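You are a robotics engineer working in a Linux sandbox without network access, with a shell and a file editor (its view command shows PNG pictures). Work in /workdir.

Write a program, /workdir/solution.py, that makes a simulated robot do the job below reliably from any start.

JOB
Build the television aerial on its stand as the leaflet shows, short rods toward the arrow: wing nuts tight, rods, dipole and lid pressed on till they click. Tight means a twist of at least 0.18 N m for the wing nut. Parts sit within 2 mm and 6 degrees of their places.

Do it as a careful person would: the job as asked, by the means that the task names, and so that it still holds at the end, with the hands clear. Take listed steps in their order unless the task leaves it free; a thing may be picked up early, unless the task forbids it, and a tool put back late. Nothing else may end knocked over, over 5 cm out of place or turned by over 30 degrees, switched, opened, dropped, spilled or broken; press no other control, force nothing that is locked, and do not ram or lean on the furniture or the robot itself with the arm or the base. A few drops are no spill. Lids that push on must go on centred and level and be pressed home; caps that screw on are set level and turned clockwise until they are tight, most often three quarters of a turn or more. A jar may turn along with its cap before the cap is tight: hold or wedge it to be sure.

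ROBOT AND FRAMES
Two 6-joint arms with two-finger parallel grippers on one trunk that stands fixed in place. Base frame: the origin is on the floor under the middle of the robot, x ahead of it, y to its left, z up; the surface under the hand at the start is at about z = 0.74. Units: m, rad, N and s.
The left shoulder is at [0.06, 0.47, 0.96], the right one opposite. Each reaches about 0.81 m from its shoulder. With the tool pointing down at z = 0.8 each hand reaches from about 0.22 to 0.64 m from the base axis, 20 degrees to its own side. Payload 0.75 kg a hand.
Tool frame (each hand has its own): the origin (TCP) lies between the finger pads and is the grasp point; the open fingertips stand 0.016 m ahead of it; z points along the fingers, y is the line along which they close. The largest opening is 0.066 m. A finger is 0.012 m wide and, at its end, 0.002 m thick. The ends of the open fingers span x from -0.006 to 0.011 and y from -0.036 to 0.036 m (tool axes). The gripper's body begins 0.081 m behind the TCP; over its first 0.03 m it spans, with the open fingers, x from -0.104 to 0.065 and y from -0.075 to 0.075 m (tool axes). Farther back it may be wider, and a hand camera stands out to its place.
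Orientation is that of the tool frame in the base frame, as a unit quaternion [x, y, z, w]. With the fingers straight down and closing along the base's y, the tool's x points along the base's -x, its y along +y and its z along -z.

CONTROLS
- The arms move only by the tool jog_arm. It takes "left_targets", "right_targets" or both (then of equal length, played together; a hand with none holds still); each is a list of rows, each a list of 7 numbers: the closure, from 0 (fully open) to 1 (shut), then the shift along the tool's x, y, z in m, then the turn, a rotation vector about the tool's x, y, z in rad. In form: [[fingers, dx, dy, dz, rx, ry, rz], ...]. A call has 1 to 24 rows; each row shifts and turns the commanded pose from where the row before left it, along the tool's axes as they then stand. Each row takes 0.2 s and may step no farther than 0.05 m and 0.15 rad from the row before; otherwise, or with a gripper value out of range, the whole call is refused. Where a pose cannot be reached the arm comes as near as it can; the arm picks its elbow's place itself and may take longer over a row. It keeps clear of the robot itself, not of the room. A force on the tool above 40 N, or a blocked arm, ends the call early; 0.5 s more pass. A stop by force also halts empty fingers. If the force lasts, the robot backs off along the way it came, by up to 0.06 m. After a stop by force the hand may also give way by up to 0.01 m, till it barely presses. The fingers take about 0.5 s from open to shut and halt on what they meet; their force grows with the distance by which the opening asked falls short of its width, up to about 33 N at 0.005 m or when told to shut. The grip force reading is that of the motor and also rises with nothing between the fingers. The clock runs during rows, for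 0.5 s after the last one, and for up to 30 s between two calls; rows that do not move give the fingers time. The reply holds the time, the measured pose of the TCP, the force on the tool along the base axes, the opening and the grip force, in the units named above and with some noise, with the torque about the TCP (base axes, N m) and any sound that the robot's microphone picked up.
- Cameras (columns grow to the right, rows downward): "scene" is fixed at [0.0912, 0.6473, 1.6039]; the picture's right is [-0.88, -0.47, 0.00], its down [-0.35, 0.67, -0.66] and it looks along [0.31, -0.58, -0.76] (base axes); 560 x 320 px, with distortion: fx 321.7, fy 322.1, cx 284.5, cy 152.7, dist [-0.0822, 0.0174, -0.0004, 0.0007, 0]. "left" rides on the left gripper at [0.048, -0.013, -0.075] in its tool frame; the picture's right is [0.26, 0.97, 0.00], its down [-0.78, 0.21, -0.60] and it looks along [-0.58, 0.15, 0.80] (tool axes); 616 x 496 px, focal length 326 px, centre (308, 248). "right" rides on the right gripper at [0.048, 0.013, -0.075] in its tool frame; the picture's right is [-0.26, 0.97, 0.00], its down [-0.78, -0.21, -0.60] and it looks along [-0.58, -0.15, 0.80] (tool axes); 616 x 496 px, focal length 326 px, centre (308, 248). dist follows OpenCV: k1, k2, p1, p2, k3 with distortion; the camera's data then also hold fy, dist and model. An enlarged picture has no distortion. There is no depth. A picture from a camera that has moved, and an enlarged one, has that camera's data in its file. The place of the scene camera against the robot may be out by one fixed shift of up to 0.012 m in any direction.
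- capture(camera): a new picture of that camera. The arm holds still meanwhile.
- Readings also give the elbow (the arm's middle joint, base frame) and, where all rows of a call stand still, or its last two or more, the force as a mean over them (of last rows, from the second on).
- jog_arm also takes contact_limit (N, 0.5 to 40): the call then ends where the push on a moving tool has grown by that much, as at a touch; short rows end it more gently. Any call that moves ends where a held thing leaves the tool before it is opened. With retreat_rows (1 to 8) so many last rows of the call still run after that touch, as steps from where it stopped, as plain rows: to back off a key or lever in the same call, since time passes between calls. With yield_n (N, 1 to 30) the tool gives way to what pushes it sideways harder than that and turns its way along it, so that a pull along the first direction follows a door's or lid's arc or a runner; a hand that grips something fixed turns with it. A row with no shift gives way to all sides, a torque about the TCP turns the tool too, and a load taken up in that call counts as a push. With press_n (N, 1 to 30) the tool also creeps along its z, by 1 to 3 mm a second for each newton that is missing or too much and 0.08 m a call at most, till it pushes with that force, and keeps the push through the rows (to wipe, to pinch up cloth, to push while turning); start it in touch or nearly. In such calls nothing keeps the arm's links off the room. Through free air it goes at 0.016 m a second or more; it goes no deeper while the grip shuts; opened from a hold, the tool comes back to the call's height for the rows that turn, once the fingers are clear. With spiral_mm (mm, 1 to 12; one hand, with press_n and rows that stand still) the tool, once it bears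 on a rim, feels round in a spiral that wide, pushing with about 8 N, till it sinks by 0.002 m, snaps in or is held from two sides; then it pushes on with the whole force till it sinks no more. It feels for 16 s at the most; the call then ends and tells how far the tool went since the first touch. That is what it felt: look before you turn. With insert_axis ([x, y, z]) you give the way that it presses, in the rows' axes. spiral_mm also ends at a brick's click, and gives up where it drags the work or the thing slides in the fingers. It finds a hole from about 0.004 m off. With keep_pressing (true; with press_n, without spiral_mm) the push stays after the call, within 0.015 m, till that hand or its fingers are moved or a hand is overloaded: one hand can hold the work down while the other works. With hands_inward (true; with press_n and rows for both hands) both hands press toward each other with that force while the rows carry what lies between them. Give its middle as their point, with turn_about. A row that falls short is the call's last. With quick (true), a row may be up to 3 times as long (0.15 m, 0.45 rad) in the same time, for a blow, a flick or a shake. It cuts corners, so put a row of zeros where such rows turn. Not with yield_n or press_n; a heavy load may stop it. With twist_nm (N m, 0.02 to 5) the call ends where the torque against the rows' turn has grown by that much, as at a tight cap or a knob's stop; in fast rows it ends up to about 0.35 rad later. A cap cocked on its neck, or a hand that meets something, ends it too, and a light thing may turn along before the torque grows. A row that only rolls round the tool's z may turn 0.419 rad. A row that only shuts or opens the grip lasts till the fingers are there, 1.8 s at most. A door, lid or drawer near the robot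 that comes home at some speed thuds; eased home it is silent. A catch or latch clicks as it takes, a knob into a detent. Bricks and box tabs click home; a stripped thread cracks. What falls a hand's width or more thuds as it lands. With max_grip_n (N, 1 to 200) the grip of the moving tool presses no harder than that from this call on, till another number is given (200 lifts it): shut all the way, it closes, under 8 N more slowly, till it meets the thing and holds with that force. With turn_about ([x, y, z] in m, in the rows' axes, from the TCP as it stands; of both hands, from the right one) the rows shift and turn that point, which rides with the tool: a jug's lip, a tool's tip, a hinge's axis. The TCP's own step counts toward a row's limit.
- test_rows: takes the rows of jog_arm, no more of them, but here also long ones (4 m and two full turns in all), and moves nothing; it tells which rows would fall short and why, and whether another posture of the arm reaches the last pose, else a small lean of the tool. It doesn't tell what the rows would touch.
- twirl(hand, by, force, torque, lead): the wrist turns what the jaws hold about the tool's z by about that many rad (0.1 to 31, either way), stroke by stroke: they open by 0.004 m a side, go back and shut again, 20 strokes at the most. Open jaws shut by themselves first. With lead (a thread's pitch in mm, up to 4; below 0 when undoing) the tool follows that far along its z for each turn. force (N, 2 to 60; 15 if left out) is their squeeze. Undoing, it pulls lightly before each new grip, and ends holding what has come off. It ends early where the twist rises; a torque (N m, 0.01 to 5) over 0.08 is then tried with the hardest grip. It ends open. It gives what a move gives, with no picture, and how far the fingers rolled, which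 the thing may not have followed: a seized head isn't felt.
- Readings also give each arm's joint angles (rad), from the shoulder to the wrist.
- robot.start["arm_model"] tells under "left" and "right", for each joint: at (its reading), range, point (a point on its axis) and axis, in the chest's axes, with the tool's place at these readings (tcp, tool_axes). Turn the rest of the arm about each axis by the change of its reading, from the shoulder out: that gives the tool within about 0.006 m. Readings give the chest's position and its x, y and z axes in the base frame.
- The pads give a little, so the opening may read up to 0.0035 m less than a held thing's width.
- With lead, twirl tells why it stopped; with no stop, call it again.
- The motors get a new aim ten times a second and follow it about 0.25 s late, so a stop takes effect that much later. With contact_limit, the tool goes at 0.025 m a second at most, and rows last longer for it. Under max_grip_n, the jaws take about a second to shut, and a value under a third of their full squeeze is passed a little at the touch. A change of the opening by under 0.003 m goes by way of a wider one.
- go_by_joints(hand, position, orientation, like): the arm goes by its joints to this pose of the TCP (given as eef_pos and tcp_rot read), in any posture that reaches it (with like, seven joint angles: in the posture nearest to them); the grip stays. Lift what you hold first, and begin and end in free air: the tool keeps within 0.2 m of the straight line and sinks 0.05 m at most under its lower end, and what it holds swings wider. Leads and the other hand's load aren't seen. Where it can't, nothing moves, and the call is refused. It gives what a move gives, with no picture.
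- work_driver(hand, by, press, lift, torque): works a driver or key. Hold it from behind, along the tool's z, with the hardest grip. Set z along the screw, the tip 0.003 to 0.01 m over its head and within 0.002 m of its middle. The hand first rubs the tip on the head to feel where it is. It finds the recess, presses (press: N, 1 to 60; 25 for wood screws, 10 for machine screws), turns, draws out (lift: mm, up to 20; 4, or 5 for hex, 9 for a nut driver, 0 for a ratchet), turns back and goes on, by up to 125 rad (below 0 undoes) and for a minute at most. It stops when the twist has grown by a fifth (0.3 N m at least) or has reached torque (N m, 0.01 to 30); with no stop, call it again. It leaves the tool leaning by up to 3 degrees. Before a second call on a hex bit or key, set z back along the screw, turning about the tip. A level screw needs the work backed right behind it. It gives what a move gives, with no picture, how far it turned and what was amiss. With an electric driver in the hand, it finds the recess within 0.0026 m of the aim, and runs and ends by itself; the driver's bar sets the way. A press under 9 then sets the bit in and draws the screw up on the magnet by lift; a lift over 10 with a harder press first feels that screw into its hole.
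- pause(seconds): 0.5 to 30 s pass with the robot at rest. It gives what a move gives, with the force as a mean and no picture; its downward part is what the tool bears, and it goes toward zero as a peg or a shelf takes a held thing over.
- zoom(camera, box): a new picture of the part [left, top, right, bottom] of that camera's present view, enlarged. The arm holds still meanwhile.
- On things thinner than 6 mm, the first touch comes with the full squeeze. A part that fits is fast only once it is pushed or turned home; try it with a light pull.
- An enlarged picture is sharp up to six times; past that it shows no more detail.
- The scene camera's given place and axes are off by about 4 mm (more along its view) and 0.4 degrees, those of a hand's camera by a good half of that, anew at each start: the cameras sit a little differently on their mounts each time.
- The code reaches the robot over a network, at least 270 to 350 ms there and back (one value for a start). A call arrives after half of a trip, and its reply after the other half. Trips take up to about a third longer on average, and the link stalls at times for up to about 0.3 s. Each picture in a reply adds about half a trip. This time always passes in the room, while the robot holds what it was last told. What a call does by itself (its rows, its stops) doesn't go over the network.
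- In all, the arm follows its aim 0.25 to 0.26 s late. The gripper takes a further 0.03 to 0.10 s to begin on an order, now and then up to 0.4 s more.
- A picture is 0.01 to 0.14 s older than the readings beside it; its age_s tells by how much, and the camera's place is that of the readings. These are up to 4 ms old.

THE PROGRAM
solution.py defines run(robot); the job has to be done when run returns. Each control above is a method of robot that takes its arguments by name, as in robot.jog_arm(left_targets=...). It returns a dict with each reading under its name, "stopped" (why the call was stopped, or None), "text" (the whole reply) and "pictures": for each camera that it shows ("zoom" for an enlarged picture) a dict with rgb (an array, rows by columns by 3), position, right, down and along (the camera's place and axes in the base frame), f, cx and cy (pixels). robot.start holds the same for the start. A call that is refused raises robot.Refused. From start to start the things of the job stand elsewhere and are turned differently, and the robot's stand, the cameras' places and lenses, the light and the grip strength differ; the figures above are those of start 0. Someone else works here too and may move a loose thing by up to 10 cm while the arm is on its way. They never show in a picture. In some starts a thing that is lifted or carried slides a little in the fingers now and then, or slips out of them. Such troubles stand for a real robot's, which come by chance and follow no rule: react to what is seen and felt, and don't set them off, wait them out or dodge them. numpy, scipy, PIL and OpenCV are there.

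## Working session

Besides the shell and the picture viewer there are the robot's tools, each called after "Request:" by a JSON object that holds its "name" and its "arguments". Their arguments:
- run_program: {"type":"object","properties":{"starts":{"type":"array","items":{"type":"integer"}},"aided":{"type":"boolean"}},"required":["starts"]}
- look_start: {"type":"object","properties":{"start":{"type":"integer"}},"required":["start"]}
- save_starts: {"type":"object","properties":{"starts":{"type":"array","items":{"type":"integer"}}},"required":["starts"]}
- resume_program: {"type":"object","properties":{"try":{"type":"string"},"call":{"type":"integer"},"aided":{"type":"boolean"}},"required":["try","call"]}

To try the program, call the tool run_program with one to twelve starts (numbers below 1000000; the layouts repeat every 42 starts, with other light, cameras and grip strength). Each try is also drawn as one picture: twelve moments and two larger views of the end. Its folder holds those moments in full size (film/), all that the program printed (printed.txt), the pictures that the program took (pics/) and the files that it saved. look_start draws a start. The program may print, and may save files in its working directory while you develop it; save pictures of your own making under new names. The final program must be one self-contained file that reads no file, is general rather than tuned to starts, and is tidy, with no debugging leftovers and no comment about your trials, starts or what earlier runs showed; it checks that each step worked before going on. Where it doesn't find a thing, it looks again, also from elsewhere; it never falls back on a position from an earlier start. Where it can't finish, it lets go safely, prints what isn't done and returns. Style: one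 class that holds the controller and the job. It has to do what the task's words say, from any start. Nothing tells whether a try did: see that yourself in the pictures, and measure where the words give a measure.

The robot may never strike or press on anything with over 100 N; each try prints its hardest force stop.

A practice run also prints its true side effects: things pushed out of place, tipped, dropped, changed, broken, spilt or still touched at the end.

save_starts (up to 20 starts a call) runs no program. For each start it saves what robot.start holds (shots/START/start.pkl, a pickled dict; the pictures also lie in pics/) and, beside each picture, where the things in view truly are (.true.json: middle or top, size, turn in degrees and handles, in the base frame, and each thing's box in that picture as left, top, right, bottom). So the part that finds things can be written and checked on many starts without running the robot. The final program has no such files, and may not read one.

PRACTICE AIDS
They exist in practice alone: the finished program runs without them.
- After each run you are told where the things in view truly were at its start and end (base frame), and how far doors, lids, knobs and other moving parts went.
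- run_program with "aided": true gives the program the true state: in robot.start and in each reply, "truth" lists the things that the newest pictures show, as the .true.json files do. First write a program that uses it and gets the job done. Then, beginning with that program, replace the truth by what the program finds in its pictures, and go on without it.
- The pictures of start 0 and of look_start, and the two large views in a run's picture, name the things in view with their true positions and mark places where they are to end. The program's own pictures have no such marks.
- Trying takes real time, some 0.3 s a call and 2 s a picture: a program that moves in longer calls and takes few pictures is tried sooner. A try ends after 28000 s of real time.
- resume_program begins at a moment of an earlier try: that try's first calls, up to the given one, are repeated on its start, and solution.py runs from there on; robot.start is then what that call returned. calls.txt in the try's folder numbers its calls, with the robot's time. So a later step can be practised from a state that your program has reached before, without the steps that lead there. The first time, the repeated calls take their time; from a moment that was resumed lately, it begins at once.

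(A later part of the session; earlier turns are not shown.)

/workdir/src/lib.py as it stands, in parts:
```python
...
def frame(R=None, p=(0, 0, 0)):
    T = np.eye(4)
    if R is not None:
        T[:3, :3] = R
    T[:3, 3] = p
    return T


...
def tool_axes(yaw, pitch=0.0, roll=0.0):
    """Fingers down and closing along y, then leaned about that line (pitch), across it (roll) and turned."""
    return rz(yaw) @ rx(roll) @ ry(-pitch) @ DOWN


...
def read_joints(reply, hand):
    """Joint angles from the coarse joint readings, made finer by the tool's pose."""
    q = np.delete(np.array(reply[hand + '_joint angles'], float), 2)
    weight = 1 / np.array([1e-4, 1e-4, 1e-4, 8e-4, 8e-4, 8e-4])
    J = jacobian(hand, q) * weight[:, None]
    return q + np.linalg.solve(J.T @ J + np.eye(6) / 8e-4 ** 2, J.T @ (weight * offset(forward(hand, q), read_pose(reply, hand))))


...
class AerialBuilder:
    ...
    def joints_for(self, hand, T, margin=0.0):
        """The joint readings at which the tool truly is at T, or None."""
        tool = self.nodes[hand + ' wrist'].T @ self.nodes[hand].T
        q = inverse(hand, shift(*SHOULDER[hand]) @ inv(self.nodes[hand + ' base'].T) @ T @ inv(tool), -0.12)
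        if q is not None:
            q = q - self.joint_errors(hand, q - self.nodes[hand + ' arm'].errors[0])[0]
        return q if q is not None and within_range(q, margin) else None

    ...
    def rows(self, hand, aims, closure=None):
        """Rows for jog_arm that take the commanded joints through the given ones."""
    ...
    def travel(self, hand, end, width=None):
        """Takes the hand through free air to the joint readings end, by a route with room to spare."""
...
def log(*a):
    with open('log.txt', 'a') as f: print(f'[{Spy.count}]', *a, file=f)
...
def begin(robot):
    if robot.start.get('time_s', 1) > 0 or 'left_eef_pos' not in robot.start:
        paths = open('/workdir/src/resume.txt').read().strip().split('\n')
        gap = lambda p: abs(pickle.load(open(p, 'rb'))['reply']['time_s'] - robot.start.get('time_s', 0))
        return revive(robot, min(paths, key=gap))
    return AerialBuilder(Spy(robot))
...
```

```bash
cd /workdir; cat src/g_plan.py src/h_seek.py src/z_dev.py src/t12.py src/mk.sh
```

```text
    # ---- planning
    def layout(self):
        """Each part's kind and pose."""
        return {name: (node.kind, self.pose(name)) for name, node in self.nodes.items() if node.kind}

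    def obstacles(self, layout, without=None):
        return np.vstack([ROBOT] + [move(T, CLOUDS[kind]) for name, (kind, T) in layout.items() if name != without])

    def foresee(self, index, name):
        """The obstacles as they will be when a step's turn has come for a part, and the pose of what it goes on."""
        layout, used = self.layout(), {name, *self.mounted}
        del layout[name]
        for k in range(len(self.mounted), index):
            step = self.steps[k]
            other = step.kind if step.kind in SINGLE else k
            if other != name:
                layout[other] = (step.kind, layout[step.on][1] @ step.seats[0])
        return self.obstacles(layout), layout[self.steps[index].on][1]

    def seatings(self, step, fixture, points):
        """The hands and grips with which a step can be done, the best first."""
        options = [Rec(hand=hand, grip=grip, cost=1.5 * seat_option(hand, grip.G, grip.width, step, fixture, points)[0])
                   for hand in HANDS for grip in GRIPS[step.kind] if grip.fits]
        return sorted([o for o in options if o.cost < np.inf], key=lambda o: o.cost + o.grip.cost)

    def free_spots(self, points):
        """Places on the mat, each with its distance to the nearest thing that stands there or hangs over it."""
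        spots = move(self.pose('mat'), np.array([(x, y, 0) for x in np.arange(-0.15, 0.16, 0.025) for y in np.arange(-0.4, 0.41, 0.025)]))
        clear = cKDTree(points[:, :2]).query(spots[:, :2])[0]
        return spots[clear > 0.022], clear[clear > 0.022]

    def on_mat(self, kind, T):
        """Whether a part at T has its foot on the mat and keeps off the leaflet behind it."""
        corners = move(inv(self.pose('mat')) @ T, SHAPES[kind].corners)
        foot = corners[corners[:, 2] < corners[:, 2].min() + 0.002]
        return (np.abs(foot[:, :2]) < MAT_SIZE / 2 - 0.015).all() and np.abs(corners[:, 0]).max() < MAT_SIZE[0] / 2 + 0.01

    def staging(self, kind, hand, G, width, now, then, seatings):
        """Where to set a held part down so that it is easy to take up again, if possible straight for its step.

        now and then are the obstacles at the two times."""
        held, lands = righting(kind, G)
        spots, clear = self.free_spots(np.vstack([now, then]))
        stretch = {h: (np.maximum(np.linalg.norm(spots[:, :2] - SHOULDER[h][:2], axis=1) - 0.5, 0) / 0.06) ** 2 for h in HANDS}
        anyhow = [Rec(hand=hand, grip=grip, cost=5.0) for grip in GRIPS[kind] if abs(lean(lands @ grip.G)) < 25 * DEG][:12]
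        for takers in ([seatings[:12]] if seatings and tilt(lands) < 0.1 else []) + [anyhow]:
            rank = stretch[hand] + np.min([stretch[s.hand] for s in takers[:6]], 0) + np.maximum(0.06 - clear, 0) / 0.02
            found = []
            for k in np.argsort(rank)[:70]:
                near = [p[np.abs(p - spots[k]).max(1) < 0.32] for p in (now, then)]
                stages = [frame(rz(a), spots[k]) for a in heading(self.pose('mat')) + np.arange(12) * 30 * DEG]
                stages = [S for S in stages if self.on_mat(kind, S @ lands)]
                rough = [effort(hand, S @ held @ G) + min(s.cost + effort(s.hand, S @ lands @ s.grip.G) for s in takers) for S in stages]
                for cost, S in sorted(zip(rough, stages), key=lambda item: item[0])[:5]:
                    room = min(distance(SHAPES[kind], move(inv(S @ lands), p)) for p in near) if cost < np.inf else 0
                    cost = posture_cost(hand, S @ held @ G, width + 0.008, near[0]) if room > 0.012 else np.inf
                    way = direct_way(kind, S @ lands, near[1], takers) if cost < np.inf else None
                    if way:
                        found.append(Rec(cost=cost + way.cost + (0.03 - room) / 0.01 + 0.3 * rank[k], T=S @ held, lands=S @ lands))
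                        break
                if len(found) == 4:
                    break
            if found:
                return min(found, key=lambda o: o.cost)
        return None

    def staged_way(self, kind, T, now, then, seatings):
        """The best pick of a part at T for setting it down at a better place."""
        picks, found = list(transfer_picks(kind, T, now)), []
        picks = picks or list(transfer_picks(kind, T, now, skewed=True))
        for option in picks:
            held, lands = righting(kind, option.G)
            option.cost += 8 * tilt(lands) + 3 * tilt(inv(lands) @ held) + lean(held @ option.G)
        for option in sorted(picks, key=lambda o: o.cost)[:6]:
            stage = self.staging(kind, option.hand, option.G, option.grip.width, now, then, seatings)
            if stage:
                found.append(Rec(**{**vars(option), 'cost': option.cost + stage.cost + 3, 'stage': stage}))
            if len(found) == 2:
                break
        return min(found, key=lambda o: o.cost, default=None)

    def best_way(self, step):
        """The part to take next for a step, and how: straight to its seat, or to a better place first."""
        layout = self.layout()
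        names = [name for name, (kind, _) in layout.items() if kind == step.kind and name not in self.mounted]
        points = {name: self.obstacles(layout, name) for name in names}
        seatings = self.seatings(step, layout[step.on][1], points[names[0]] if len(names) == 1 else self.obstacles(layout))
        ways = {name: direct_way(step.kind, layout[name][1], points[name], seatings) for name in names}
        for name in sorted(names, key=lambda n: tilt(layout[n][1])):
            if min(way.cost if way else np.inf for way in ways.values()) > seatings[0].cost + 7 + 3 * self.transfers:
                staged = self.staged_way(step.kind, layout[name][1], points[name], points[name], seatings)
                ways[name] = min(filter(None, (ways[name], staged)), key=lambda way: way.cost, default=None)
        return min(((name, way) for name, way in ways.items() if way), key=lambda item: item[1].cost, default=(None, None))

    def clearing(self, name, taken):
        """How to move a part aside now, if it will be hard to reach once the part that is to be taken has been mounted."""
        step, layout = self.steps[len(self.mounted)], self.layout()
        kind, T = layout[name]
        after = {**layout, taken: (step.kind, layout[step.on][1] @ step.seats[0])}
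        if distance(SHAPES[step.kind], move(inv(after[taken][1]) @ T, CLOUDS[kind]), 0.2) >= 0.2:
            return None
        later = easiest_pick(kind, T, self.obstacles(after, name))
        now = self.obstacles(layout, name)
        if later < 3 or easiest_pick(kind, T, now) > min(later - 1, 20):
            return None
        index = max(k for k, s in enumerate(self.steps) if s.kind == kind)
        then, fixture = self.foresee(index, name)
        return self.staged_way(kind, T, now, then, self.seatings(self.steps[index], fixture, then))

    # ---- finding the parts
    def keep(self, view, number, close=False):
        """Gives a view a frame of its own, so that it stays of use when the hand has moved on."""
        self.add(f'view {number}', view.camera, np.eye(4), np.full(6, 1e-6))
        view.camera, view.close = f'view {number}', close
        self.attach(view.camera, None)
        return view

    def enter(self, name, kind, T):
        """Enters a part that lies about at T."""
        self.add(name, None, T, np.ones(6), kind=kind)
        self.P[self.nodes[name].at, self.nodes[name].at] = lying_doubt(kind, T, 30)

    def forget(self, name):
        self.lost_at = self.pose(name)[:3, 3]
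        self.attach(name, None)
        self.nodes[name].kind = None

    def ground(self, name):
        """Takes in that a part lies flat, if its foot is clearly on the mat or clearly beside it."""
        kind, T = self.nodes[name].kind, self.pose(name)
        rest = max(RESTS[kind], key=lambda U: U[2, :3] @ T[2, :3])
        flat = frame(turn(np.cross(T[:3, :3] @ rest[2, :3], UP)) @ T[:3, :3], T[:3, 3])
        corners = move(inv(self.pose('mat')) @ flat, SHAPES[kind].corners)
        beyond = (np.abs(corners[corners[:, 2] < corners[:, 2].min() + 0.003, :2]) - MAT_SIZE / 2).max(1)
        if rest[2, :3] @ T[2, :3] > 0.95 and (beyond.max() < -0.006 or beyond.min() > 0.006):
            height = (MAT if beyond.max() < 0 else TABLE) - lowest(SHAPES[kind], flat)
            if abs(height) < 0.005:
                D, J = self.relative(name, None)
                A = adjoint(inv(frame(D[:3, :3])))
                H = A.T @ np.diag(1 / spread(1e3, 1e3, 0.6, 0.4, 0.4, 1e3) ** 2) @ A
                self.update(J, H, H @ offset(D, lifted(flat, height)))

    def shown(self, view, points):
        """The share of some points (base frame) that lie in the free area of a view."""
        uv = np.rint(project(view, move(inv(self.pose(view.camera)), points))).astype(int)
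        uv = uv[((uv >= 0) & (uv < view.size)).all(1)]
        return view.free[uv[:, 1], uv[:, 0]].sum() / len(points)

    def weigh(self, views, kind, T, seen_in):
        """How far all the views bear out that a part lies at T, as it was seen in one of them."""
        (first, K), option = self.chain(seen_in.camera), Rec(kind=kind, T=T, evidence=0.0, seen_in=seen_in, views=[], close=False)
        for view in views:
            shown = self.shown(view, move(T, CLOUDS[kind]))
            if shown > 0.3:
                camera, J = self.chain(view.camera)
                C = inv(camera) @ T
                J = adjoint(inv(first) @ T) @ K - adjoint(C) @ J
                found = search(view, TELLING[kind], C, J @ self.P @ J.T + np.diag(spread(2, 2, 3, 3, 3, 2) ** 2), view.blockers, 2)
                value = found.score * likeness(view, kind, found.C) - 0.004 * found.odd if found else 0
                value *= 1 if tilt(T) < 0.5 else 0.9 if tilt(T) < 2 else 0.8
                option.evidence += shown * (value - 0.22) * (2 if view.close else 1)
                option.close |= view.close
                option.views += [view] * (value > 0.25 and view is not seen_in)
        return option

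    def spots(self, views, kinds, only=None):
        """Where the views show something like the mark of a missing part of those kinds, first where they agree best."""
        kind = next(filter(self.missing, kinds), None)
        if kind is None:
            return []
        for view in views:
            view.blockers = self.blockers(view)
            view.free = ~silhouette(view, view.blockers, 4)
        found = [patches(view, self.pose(view.camera), kind, view.free) for view in views]
        for spot in itertools.chain(*found):
            values = [max((other.value for other in others if norm(other.place - spot.place) < 0.02), default=0)
                      for view, others in zip(views, found) if self.shown(view, spot.place[None])]
            spot.kinds, spot.rank = kinds, spot.value + (kind != 'boom') * 3 * sum(values) / (len(values) + 1)
        wanted = [spot for spot in itertools.chain(*found) if only is None or any(spot.view is view for view in only)]
        return sorted(wanted, key=lambda spot: -spot.rank)

    def missing(self, kind):
        names = [kind] if MARKS[kind].count == 1 else [f'{kind} {k + 1}' for k in range(MARKS[kind].count)]
        return [name for name in names if name not in self.nodes or not self.nodes[name].kind]

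    def accept(self, option):
        """Enters a part that was found, unless another thing is in its place or it turns out to float or to be sunk."""
        kind, name = option.kind, self.missing(option.kind)[0]
        if distance(SHAPES[kind], move(inv(option.T), self.obstacles(self.layout()))) < -0.002:
            return False
        self.enter(name, kind, option.T)
        for view in [option.seen_in] + option.views:
            self.locate(view, name, tries=0 if view is option.seen_in else 3)
        log('accepted', name, round(option.evidence, 2), brief(self.pose(name)), len(option.views), 'low', round(lowest(SHAPES[kind], self.pose(name)) * 1e3))  # dev
        if not option.close and not TABLE - 0.007 < lowest(SHAPES[kind], self.pose(name)) < MAT + 0.007:
            self.nodes[name].kind = None
            return False
        self.ground(name)
        return True

    def explain(self, views, spot, kinds):
        """The part of those kinds, and its pose, that accounts best for a spot, and whether that is beyond doubt; or None."""
        view, camera, options = spot.view, self.pose(spot.view.camera), []
        for kind in filter(self.missing, kinds):
            poses = matches(view, camera, kind, guesses(spot, camera, kind, view.free), view.blockers)
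            options += [self.weigh(views, kind, T, view) for T in poses]
        log('  spot', (spot.place[:2] * 1e3).round(), view.camera, round(spot.rank, 2), [f'{o.kind} {o.evidence:.2f} t{tilt(o.T) / DEG:.0f}' for o in options])  # dev
        if not options:
            return None
        best, *rivals = sorted(options, key=lambda option: -option.evidence)
        plain = tilt(best.T) < 0.5 and all(rival.evidence < 0.8 * best.evidence for rival in rivals)
        best.sure = best.evidence > 0.3 and (plain or best.close)
        return best

    def recognise(self, views, patience, only=None):
        """Enters those of the missing parts that the views show clearly, or only those that catch the eye in some of them.

        Returns the spots that are left to explain, the most promising first."""
        left = []
        for kinds in FAMILIES:
            tried, failures, spots = [], 0, self.spots(views, kinds, only)
            while spots and failures < patience:
                spot = spots.pop(0)
                if sum(norm(other.place - spot.place) < 0.02 for other in tried) < 2:
                    best = self.explain(views, spot, kinds)
                    tried.append(spot)
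                    if best and best.sure and self.accept(best):
                        spots = self.spots(views, kinds, only)
                    else:
                        failures += 1
                        spot.rank += 4 * max(best.evidence, 0) if best else 0
                        left.append(spot)
            left += spots
        return sorted(left, key=lambda spot: -spot.rank)

    def lacking(self):
        return [name for kind in MARKS for name in self.missing(kind)]

    def look_down(self, views, point, reach, hands=None):
        """Adds to the views one of a point from about that far, from a side that it has not been seen from."""
        cameras = [self.pose(view.camera) for view in views]
        avoid = [T[:3, 2] for T in cameras if norm(T[:3, 3] + reach * T[:3, 2] - point) < 0.09]
        for hand in hands or HANDS[::1 if point[1] > 0 else -1]:
            if not self.load(hand):
                self.park(OTHER[hand])
                lookout = self.lookout(hand, point, reach, avoid)
                if lookout:
                    self.travel(hand, lookout.q, OPENING)
                    views.append(self.keep(self.picture(hand), len(views), reach < 0.26))
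                    return

    def survey(self, views):
        for hand in HANDS:
            for x, y in SURVEY:
                self.look_down(views, np.array([x, y * SIDE[hand], MAT]), 0.34, [hand])

    def examine(self, views, spots, count):
        """Takes a close look at the most promising of the spots, until nothing is missing."""
        seen = []
        for spot in spots:
            if len(seen) < count and any(map(self.missing, spot.kinds)) and all(norm(spot.place - place) > 0.05 for place in seen):
                seen.append(spot.place)
                before = len(views)
                for _ in range(2):
                    self.look_down(views, spot.place, 0.2)
                self.recognise(views, 3, views[before:])

    def seek(self):
        """Looks for the missing parts: near the place where one was lost, then all over the table, then once more from other sides."""
        views = []
        if self.lost_at is not None:
            for _ in range(2):
                self.look_down(views, np.append(self.lost_at[:2], MAT), 0.3)
            self.examine(views, self.recognise(views, 6), 2)
        for _ in range(2):
            if self.lacking():
                self.survey(views)
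                if not self.layout():
                    self.find_mat(views)
                self.dump_views(views)  # dev
                self.examine(views, self.recognise(views, 10), 8)
        self.lost_at = None

    def find_mat(self, views):
        """Finds the mat as the rectangle of its size that holds the most blue, and lines the views up on its outline."""
        grid = np.stack(np.meshgrid(np.arange(0, 1, 0.005), np.arange(-0.8, 0.9, 0.005), [MAT], indexing='ij'), -1)[:, :, 0]
        votes, counts = np.zeros((2, *grid.shape[:2]), np.float32)
        for view in views:
            uv, free = project(view, move(inv(self.pose(view.camera)), grid)).astype(np.float32), ~silhouette(view, view.fingers, 4)
            votes += cv2.remap((2 * colour_map(view, 'blue') - 1) * free, uv, None, cv2.INTER_NEAREST)
            counts += cv2.remap(free.astype(np.float32), uv, None, cv2.INTER_NEAREST)
        score = cv2.blur(votes / (counts + 0.1), tuple(int(v) for v in np.rint(MAT_SIZE[::-1] / 0.005)), borderType=cv2.BORDER_CONSTANT)
        self.add('mat', None, shift(*grid[np.unravel_index(score.argmax(), score.shape)]), spread(25, 25, 0.3, 0.03, 0.03, 0.5))
        for view in views:
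            C, J = self.relative('mat', view.camera)
            cover, plain = J @ self.P @ J.T + np.diag(MAT_NOISE ** 2), mat_view(view, C)
            found = plain and search(plain, MAT_SHAPE, C, cover, view.fingers)
            if found and found.score > 0.4 and found.odd < 30:
                self.absorb(J, cover, found, MAT_NOISE)
            log('mat', view.camera, found and (round(found.score, 2), round(found.odd)))  # dev

# ================= development only
import pickle, os, json, time, sys, traceback
np.set_printoptions(precision=2, suppress=True, linewidth=200)
KINDS = {'aerial stand': 'stand', 'aerial boom': 'boom', 'boom clamp': 'clamp', 'reflector bracket': 'bracket', 'balun board': 'balun', 'wing nut': 'nut',
         'folded dipole': 'dipole', 'dipole lid': 'lid', 'reflector rod': 'reflector', 'long director rod': 'red', 'medium director rod': 'yellow', 'short director rod': 'green'}
def log(*a):
    with open('log.txt', 'a') as f: print(f'[{Spy.count}]', *a, file=f)
def mm(x): return (np.array(x) / [MM, MM, MM, DEG, DEG, DEG]).round(1)
def brief(T): return f'{(T[:3,3]*1e3).round(1)} yaw {heading(T)/DEG:.1f} up {(T[:3,2]/DEG).round(1)[:2]}'
class Spy:
    count = 0
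    def __init__(s, robot): s.r = robot; s.start = robot.start; s.Refused = robot.Refused
    def __getattr__(s, name):
        f = getattr(s.r, name)
        def g(**k):
            r = f(**k); Spy.count += 1
            extra = [l for l in r['text'].split('\n') if not l.startswith(('time_s', 'left_', 'right_', 'chest', 'truth', 'left joints', 'right joints', 'stops so far'))] if name not in ('capture', 'zoom') else []
            if r.get('stopped') or extra: log('   reply', name, r.get('stopped'), [e for e in extra if e])
            with open('trace.txt', 'a') as t: print(Spy.count, name, {a: (len(v) if 'targets' in a else v) for a, v in k.items() if a not in ('like', 'position', 'orientation')}, r.get('time_s'), *[r.get(h + x) for h in HANDS if h in str(k) for x in ('_eef_pos', '_joint angles', '_force', '_ft_torque', '_gripper_width')], file=t)
            if 'truth' in r: Spy.truth = r['truth']
            return r
        return g
def overlay(view, items):
    im = ((view.rgb[..., ::-1] / 255.) ** 0.7 * 255).astype(np.uint8).copy() if not hasattr(view, 'im') else view.im
    for shape, C, bl, col in items:
        s = samples(view, shape, C, bl, 500)
        if len(s.p):
            for x, y in np.rint(image_edges(view, C, s)[0]).astype(int): im[y, x] = col
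    view.im = im
    return im
def trace_fit(self, view, name, found, good, wide=False):
    if not hasattr(view, 'n'):
        view.n = Spy.count; os.makedirs('fit', exist_ok=True)
    shape = SHAPES[self.nodes[name].kind]
    C = found.C if found else inv(self.pose(view.camera)) @ self.pose(name)
    cv2.imwrite(f'fit/{view.n:04d}.jpg', overlay(view, [(shape, C, self.blockers(view, name), ((255, 0, 255) if wide else (0, 255, 255)) if good else (0, 0, 255))]), [1, 93])
    log('  wide' if wide else '  fit', name, 'none' if not found else f'{"ok" if good else "BAD"} score {found.score:.2f} odd {found.odd:.1f} share {found.share:.2f} away {mm(found.away)}')
AerialBuilder.trace_fit = trace_fit
def checkpoint(self, tag):
    os.makedirs('state', exist_ok=True)
    d = {k: v for k, v in vars(self).items() if k != 'robot'}; d['_start'] = self.robot.start; d['_count'] = Spy.count
    pickle.dump(d, open(f'state/{Spy.count:04d}_{tag}.pkl', 'wb')); log('CHECKPOINT', tag, 't', self.reply['time_s'], 'cpu', round(time.process_time()))
AerialBuilder.checkpoint = checkpoint
def revive(robot, path):
    d = pickle.load(open(path, 'rb')); b = AerialBuilder.__new__(AerialBuilder)
    spy = Spy(robot); spy.start = d.pop('_start'); Spy.count = d.pop('_count'); vars(b).update(d); b.robot = spy
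    return b
def begin(robot):
    if robot.start.get('time_s', 1) > 0 or 'left_eef_pos' not in robot.start:
        paths = open('/workdir/src/resume.txt').read().strip().split('\n')
        gap = lambda p: abs(pickle.load(open(p, 'rb'))['reply']['time_s'] - robot.start.get('time_s', 0))
        return revive(robot, min(paths, key=gap))
    return AerialBuilder(Spy(robot))
def true_pose(t):
    kind = KINDS[t['name']]; c = SHAPES[kind].corners; mid = (c.min(0) + c.max(0)) / 2
    if kind == 'balun': mid[2] = 0.01
    return kind, frame(rz(t['yaw'] * DEG), t['centre']) @ shift(*-mid)
def from_truth(self, things):
    n = {}
    for t in things:
        kind, T = true_pose(t); n[kind] = n.get(kind, 0) + 1
        self.add(f'{kind} {n[kind]}' if kind in ('nut', *ROD_LENGTHS) else kind, None, T, spread(1, 1, 0.5, 0.2, 0.2, 0.6), kind=kind)
def show_truth(self, hand, *kinds, above=0.):
    r = self.robot.capture(camera='scene')
    for t in (r['truth']['things'] if isinstance(r['truth'], dict) else r['truth']):
        if KINDS.get(t['name']) in kinds and t['centre'][2] > above: log('   TRUTH', {k: v for k, v in t.items() if k not in ('box', 'size')})

def state(b, hand, tag=''):
    r = b.reply
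    log(tag, 'F', r[hand + '_force'], 'M', r[hand + '_ft_torque'], 'w', r[hand + '_gripper_width'], r[hand + '_gripper_force'], 'lag', ((b.q[hand] - b.aim[hand]) * 1e3).round(0), 'tool', (b.pose(hand)[:3, 3] * 1e3).round(1))

def dump_views(self, views):
    pickle.dump(dict(shots=[dict(rgb=v.rgb, f=v.f, c=v.c, hand=v.hand, q=v.q, width=v.width, close=v.close, truth=[]) for v in views], start=self.robot.start), open('survey.pkl', 'wb'))
AerialBuilder.dump_views = dump_views
def run(robot):
    b = begin(robot)
    try:
        if not b.layout():
            b.seek(); log('LAYOUT', b.lacking(), *[f'\n    {n} {brief(T)}' for n, (k, T) in b.layout().items()]); b.checkpoint('survey')
            S = b.pose('stand') @ LEAFLET[0].seats[0]
            b.steps[2:4] = sorted(b.steps[2:4], key=lambda s: abs((S @ s.seats[0])[1, 3]))
        while len(b.mounted) < len(b.steps):
            b.transfers = 0
            for k in range(6):
                if b.advance(b.steps[len(b.mounted)]): break
            else: raise RuntimeError('gave up')
            b.checkpoint('done ' + b.mounted[-1])
    except Exception:
        log(traceback.format_exc()); print(traceback.format_exc()[-400:])
#!/bin/bash
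cd /workdir/src; cat a_base.py b_prim.py c_parts.py d_vision.py $(ls e_*.py 2>/dev/null) f_core.py $(ls g_*.py h_*.py i_*.py 2>/dev/null) z_dev.py > lib.py; cat lib.py $1 > ../solution.py
```

```bash
cd /workdir; cat > src/t15.py <<'EOF'
def run(robot):
    b = begin(robot); hand = 'left'
    rec = []
    def send(tag, aims):
        r = b.robot.jog_arm(**b.rows(hand, aims))
        q = read_joints(r, hand)
        rec.append((tag, b.aim[hand].copy(), q, np.delete(np.array(r[hand + '_joint angles']), 2), np.array(r[hand + '_force']), np.array(r[hand + '_ft_torque']), r['time_s']))
        b.q[hand] = q
    try:
        G = frame(tool_axes(0.7), (0.44, 0.2, 0.93))
        b.travel(hand, b.joints_for(hand, G), 0.02); log('POSE', b.q[hand])
        e = np.eye(6)
        def ramp(tag, d, n, dither=0):
            for s in (1, -1):
                for k in range(n):
                    a = b.aim[hand] + s * d
                    send(tag, [a + dither * e[5], a - dither * e[5], a] if dither else [a])
        send('start', [b.aim[hand]])
        ramp('q6', 0.002 * e[5], 10)
        ramp('q5', 0.0015 * e[4], 12)
        ramp('q5d', 0.0015 * e[4], 12, 0.04)
        ramp('q1', 0.0007 * e[0], 10)
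        ramp('q3', 0.002 * e[2], 14)
        ramp('q2', 0.004 * e[1], 14)
    except Exception:
        log(traceback.format_exc()); print(traceback.format_exc()[-400:])
    pickle.dump(rec, open('rec.pkl', 'wb'))
EOF
./src/mk.sh t15.py
```

```text
(no output)
```

Request:
{"name": "run_program", "arguments": {"starts": [2]}}

```text
start 2: the program ran to its end; ended at 165 s after 146 calls; force stops 0; side effects: none; picture: runs/031_start2/film.png
truly, at the start (base frame, m): aerial stand middle [0.46, 0.115, 0.803], turned -90.0 degrees; aerial boom middle [0.285, 0.113, 0.761], turned -90.0 degrees; boom clamp middle [0.337, 0.207, 0.753], turned -95.0 degrees; reflector bracket middle [0.355, 0.33, 0.793], turned -90.0 degrees; balun board middle [0.585, 0.104, 0.757], turned -14.0 degrees; wing nut middle [0.542, 0.171, 0.756], turned -105.0 degrees; wing nut middle [0.588, 0.338, 0.756], turned 28.0 degrees; wing nut middle [0.416, 0.372, 0.756], turned 33.0 degrees; folded dipole middle [0.355, -0.03, 0.761], turned 0.0 degrees; dipole lid middle [0.578, -0.057, 0.759], turned -175.0 degrees; reflector rod middle [0.406, 0.58, 0.751], turned -90.0 degrees; reflector rod middle [0.466, 0.525, 0.758], turned 96.0 degrees; reflector rod middle [0.445, 0.441, 0.758], turned -90.0 degrees; long director rod middle [0.34, -0.211, 0.758], turned -90.0 degrees; long director rod middle [0.614, -0.214, 0.751], turned -3.0 degrees; medium director rod middle [0.36, -0.251, 0.758], turned -94.0 degrees
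truly, at the end (base frame, m): aerial stand middle [0.46, 0.115, 0.803], turned -90.0 degrees; aerial boom middle [0.285, 0.113, 0.761], turned -90.0 degrees; boom clamp middle [0.337, 0.207, 0.753], turned -95.0 degrees; reflector bracket middle [0.355, 0.33, 0.793], turned -90.0 degrees; balun board middle [0.585, 0.104, 0.757], turned -14.0 degrees; wing nut middle [0.542, 0.171, 0.756], turned -105.0 degrees; wing nut middle [0.588, 0.338, 0.756], turned 28.0 degrees; wing nut middle [0.416, 0.372, 0.756], turned 33.0 degrees; folded dipole middle [0.355, -0.03, 0.761], turned 0.0 degrees; dipole lid middle [0.578, -0.057, 0.759], turned -175.0 degrees; reflector rod middle [0.406, 0.58, 0.751], turned -90.0 degrees; reflector rod middle [0.466, 0.525, 0.758], turned 96.0 degrees; reflector rod middle [0.445, 0.441, 0.758], turned -90.0 degrees; long director rod middle [0.34, -0.211, 0.758], turned -90.0 degrees; long director rod middle [0.614, -0.214, 0.751], turned -3.0 degrees; medium director rod middle [0.36, -0.251, 0.758], turned -94.0 degrees
```

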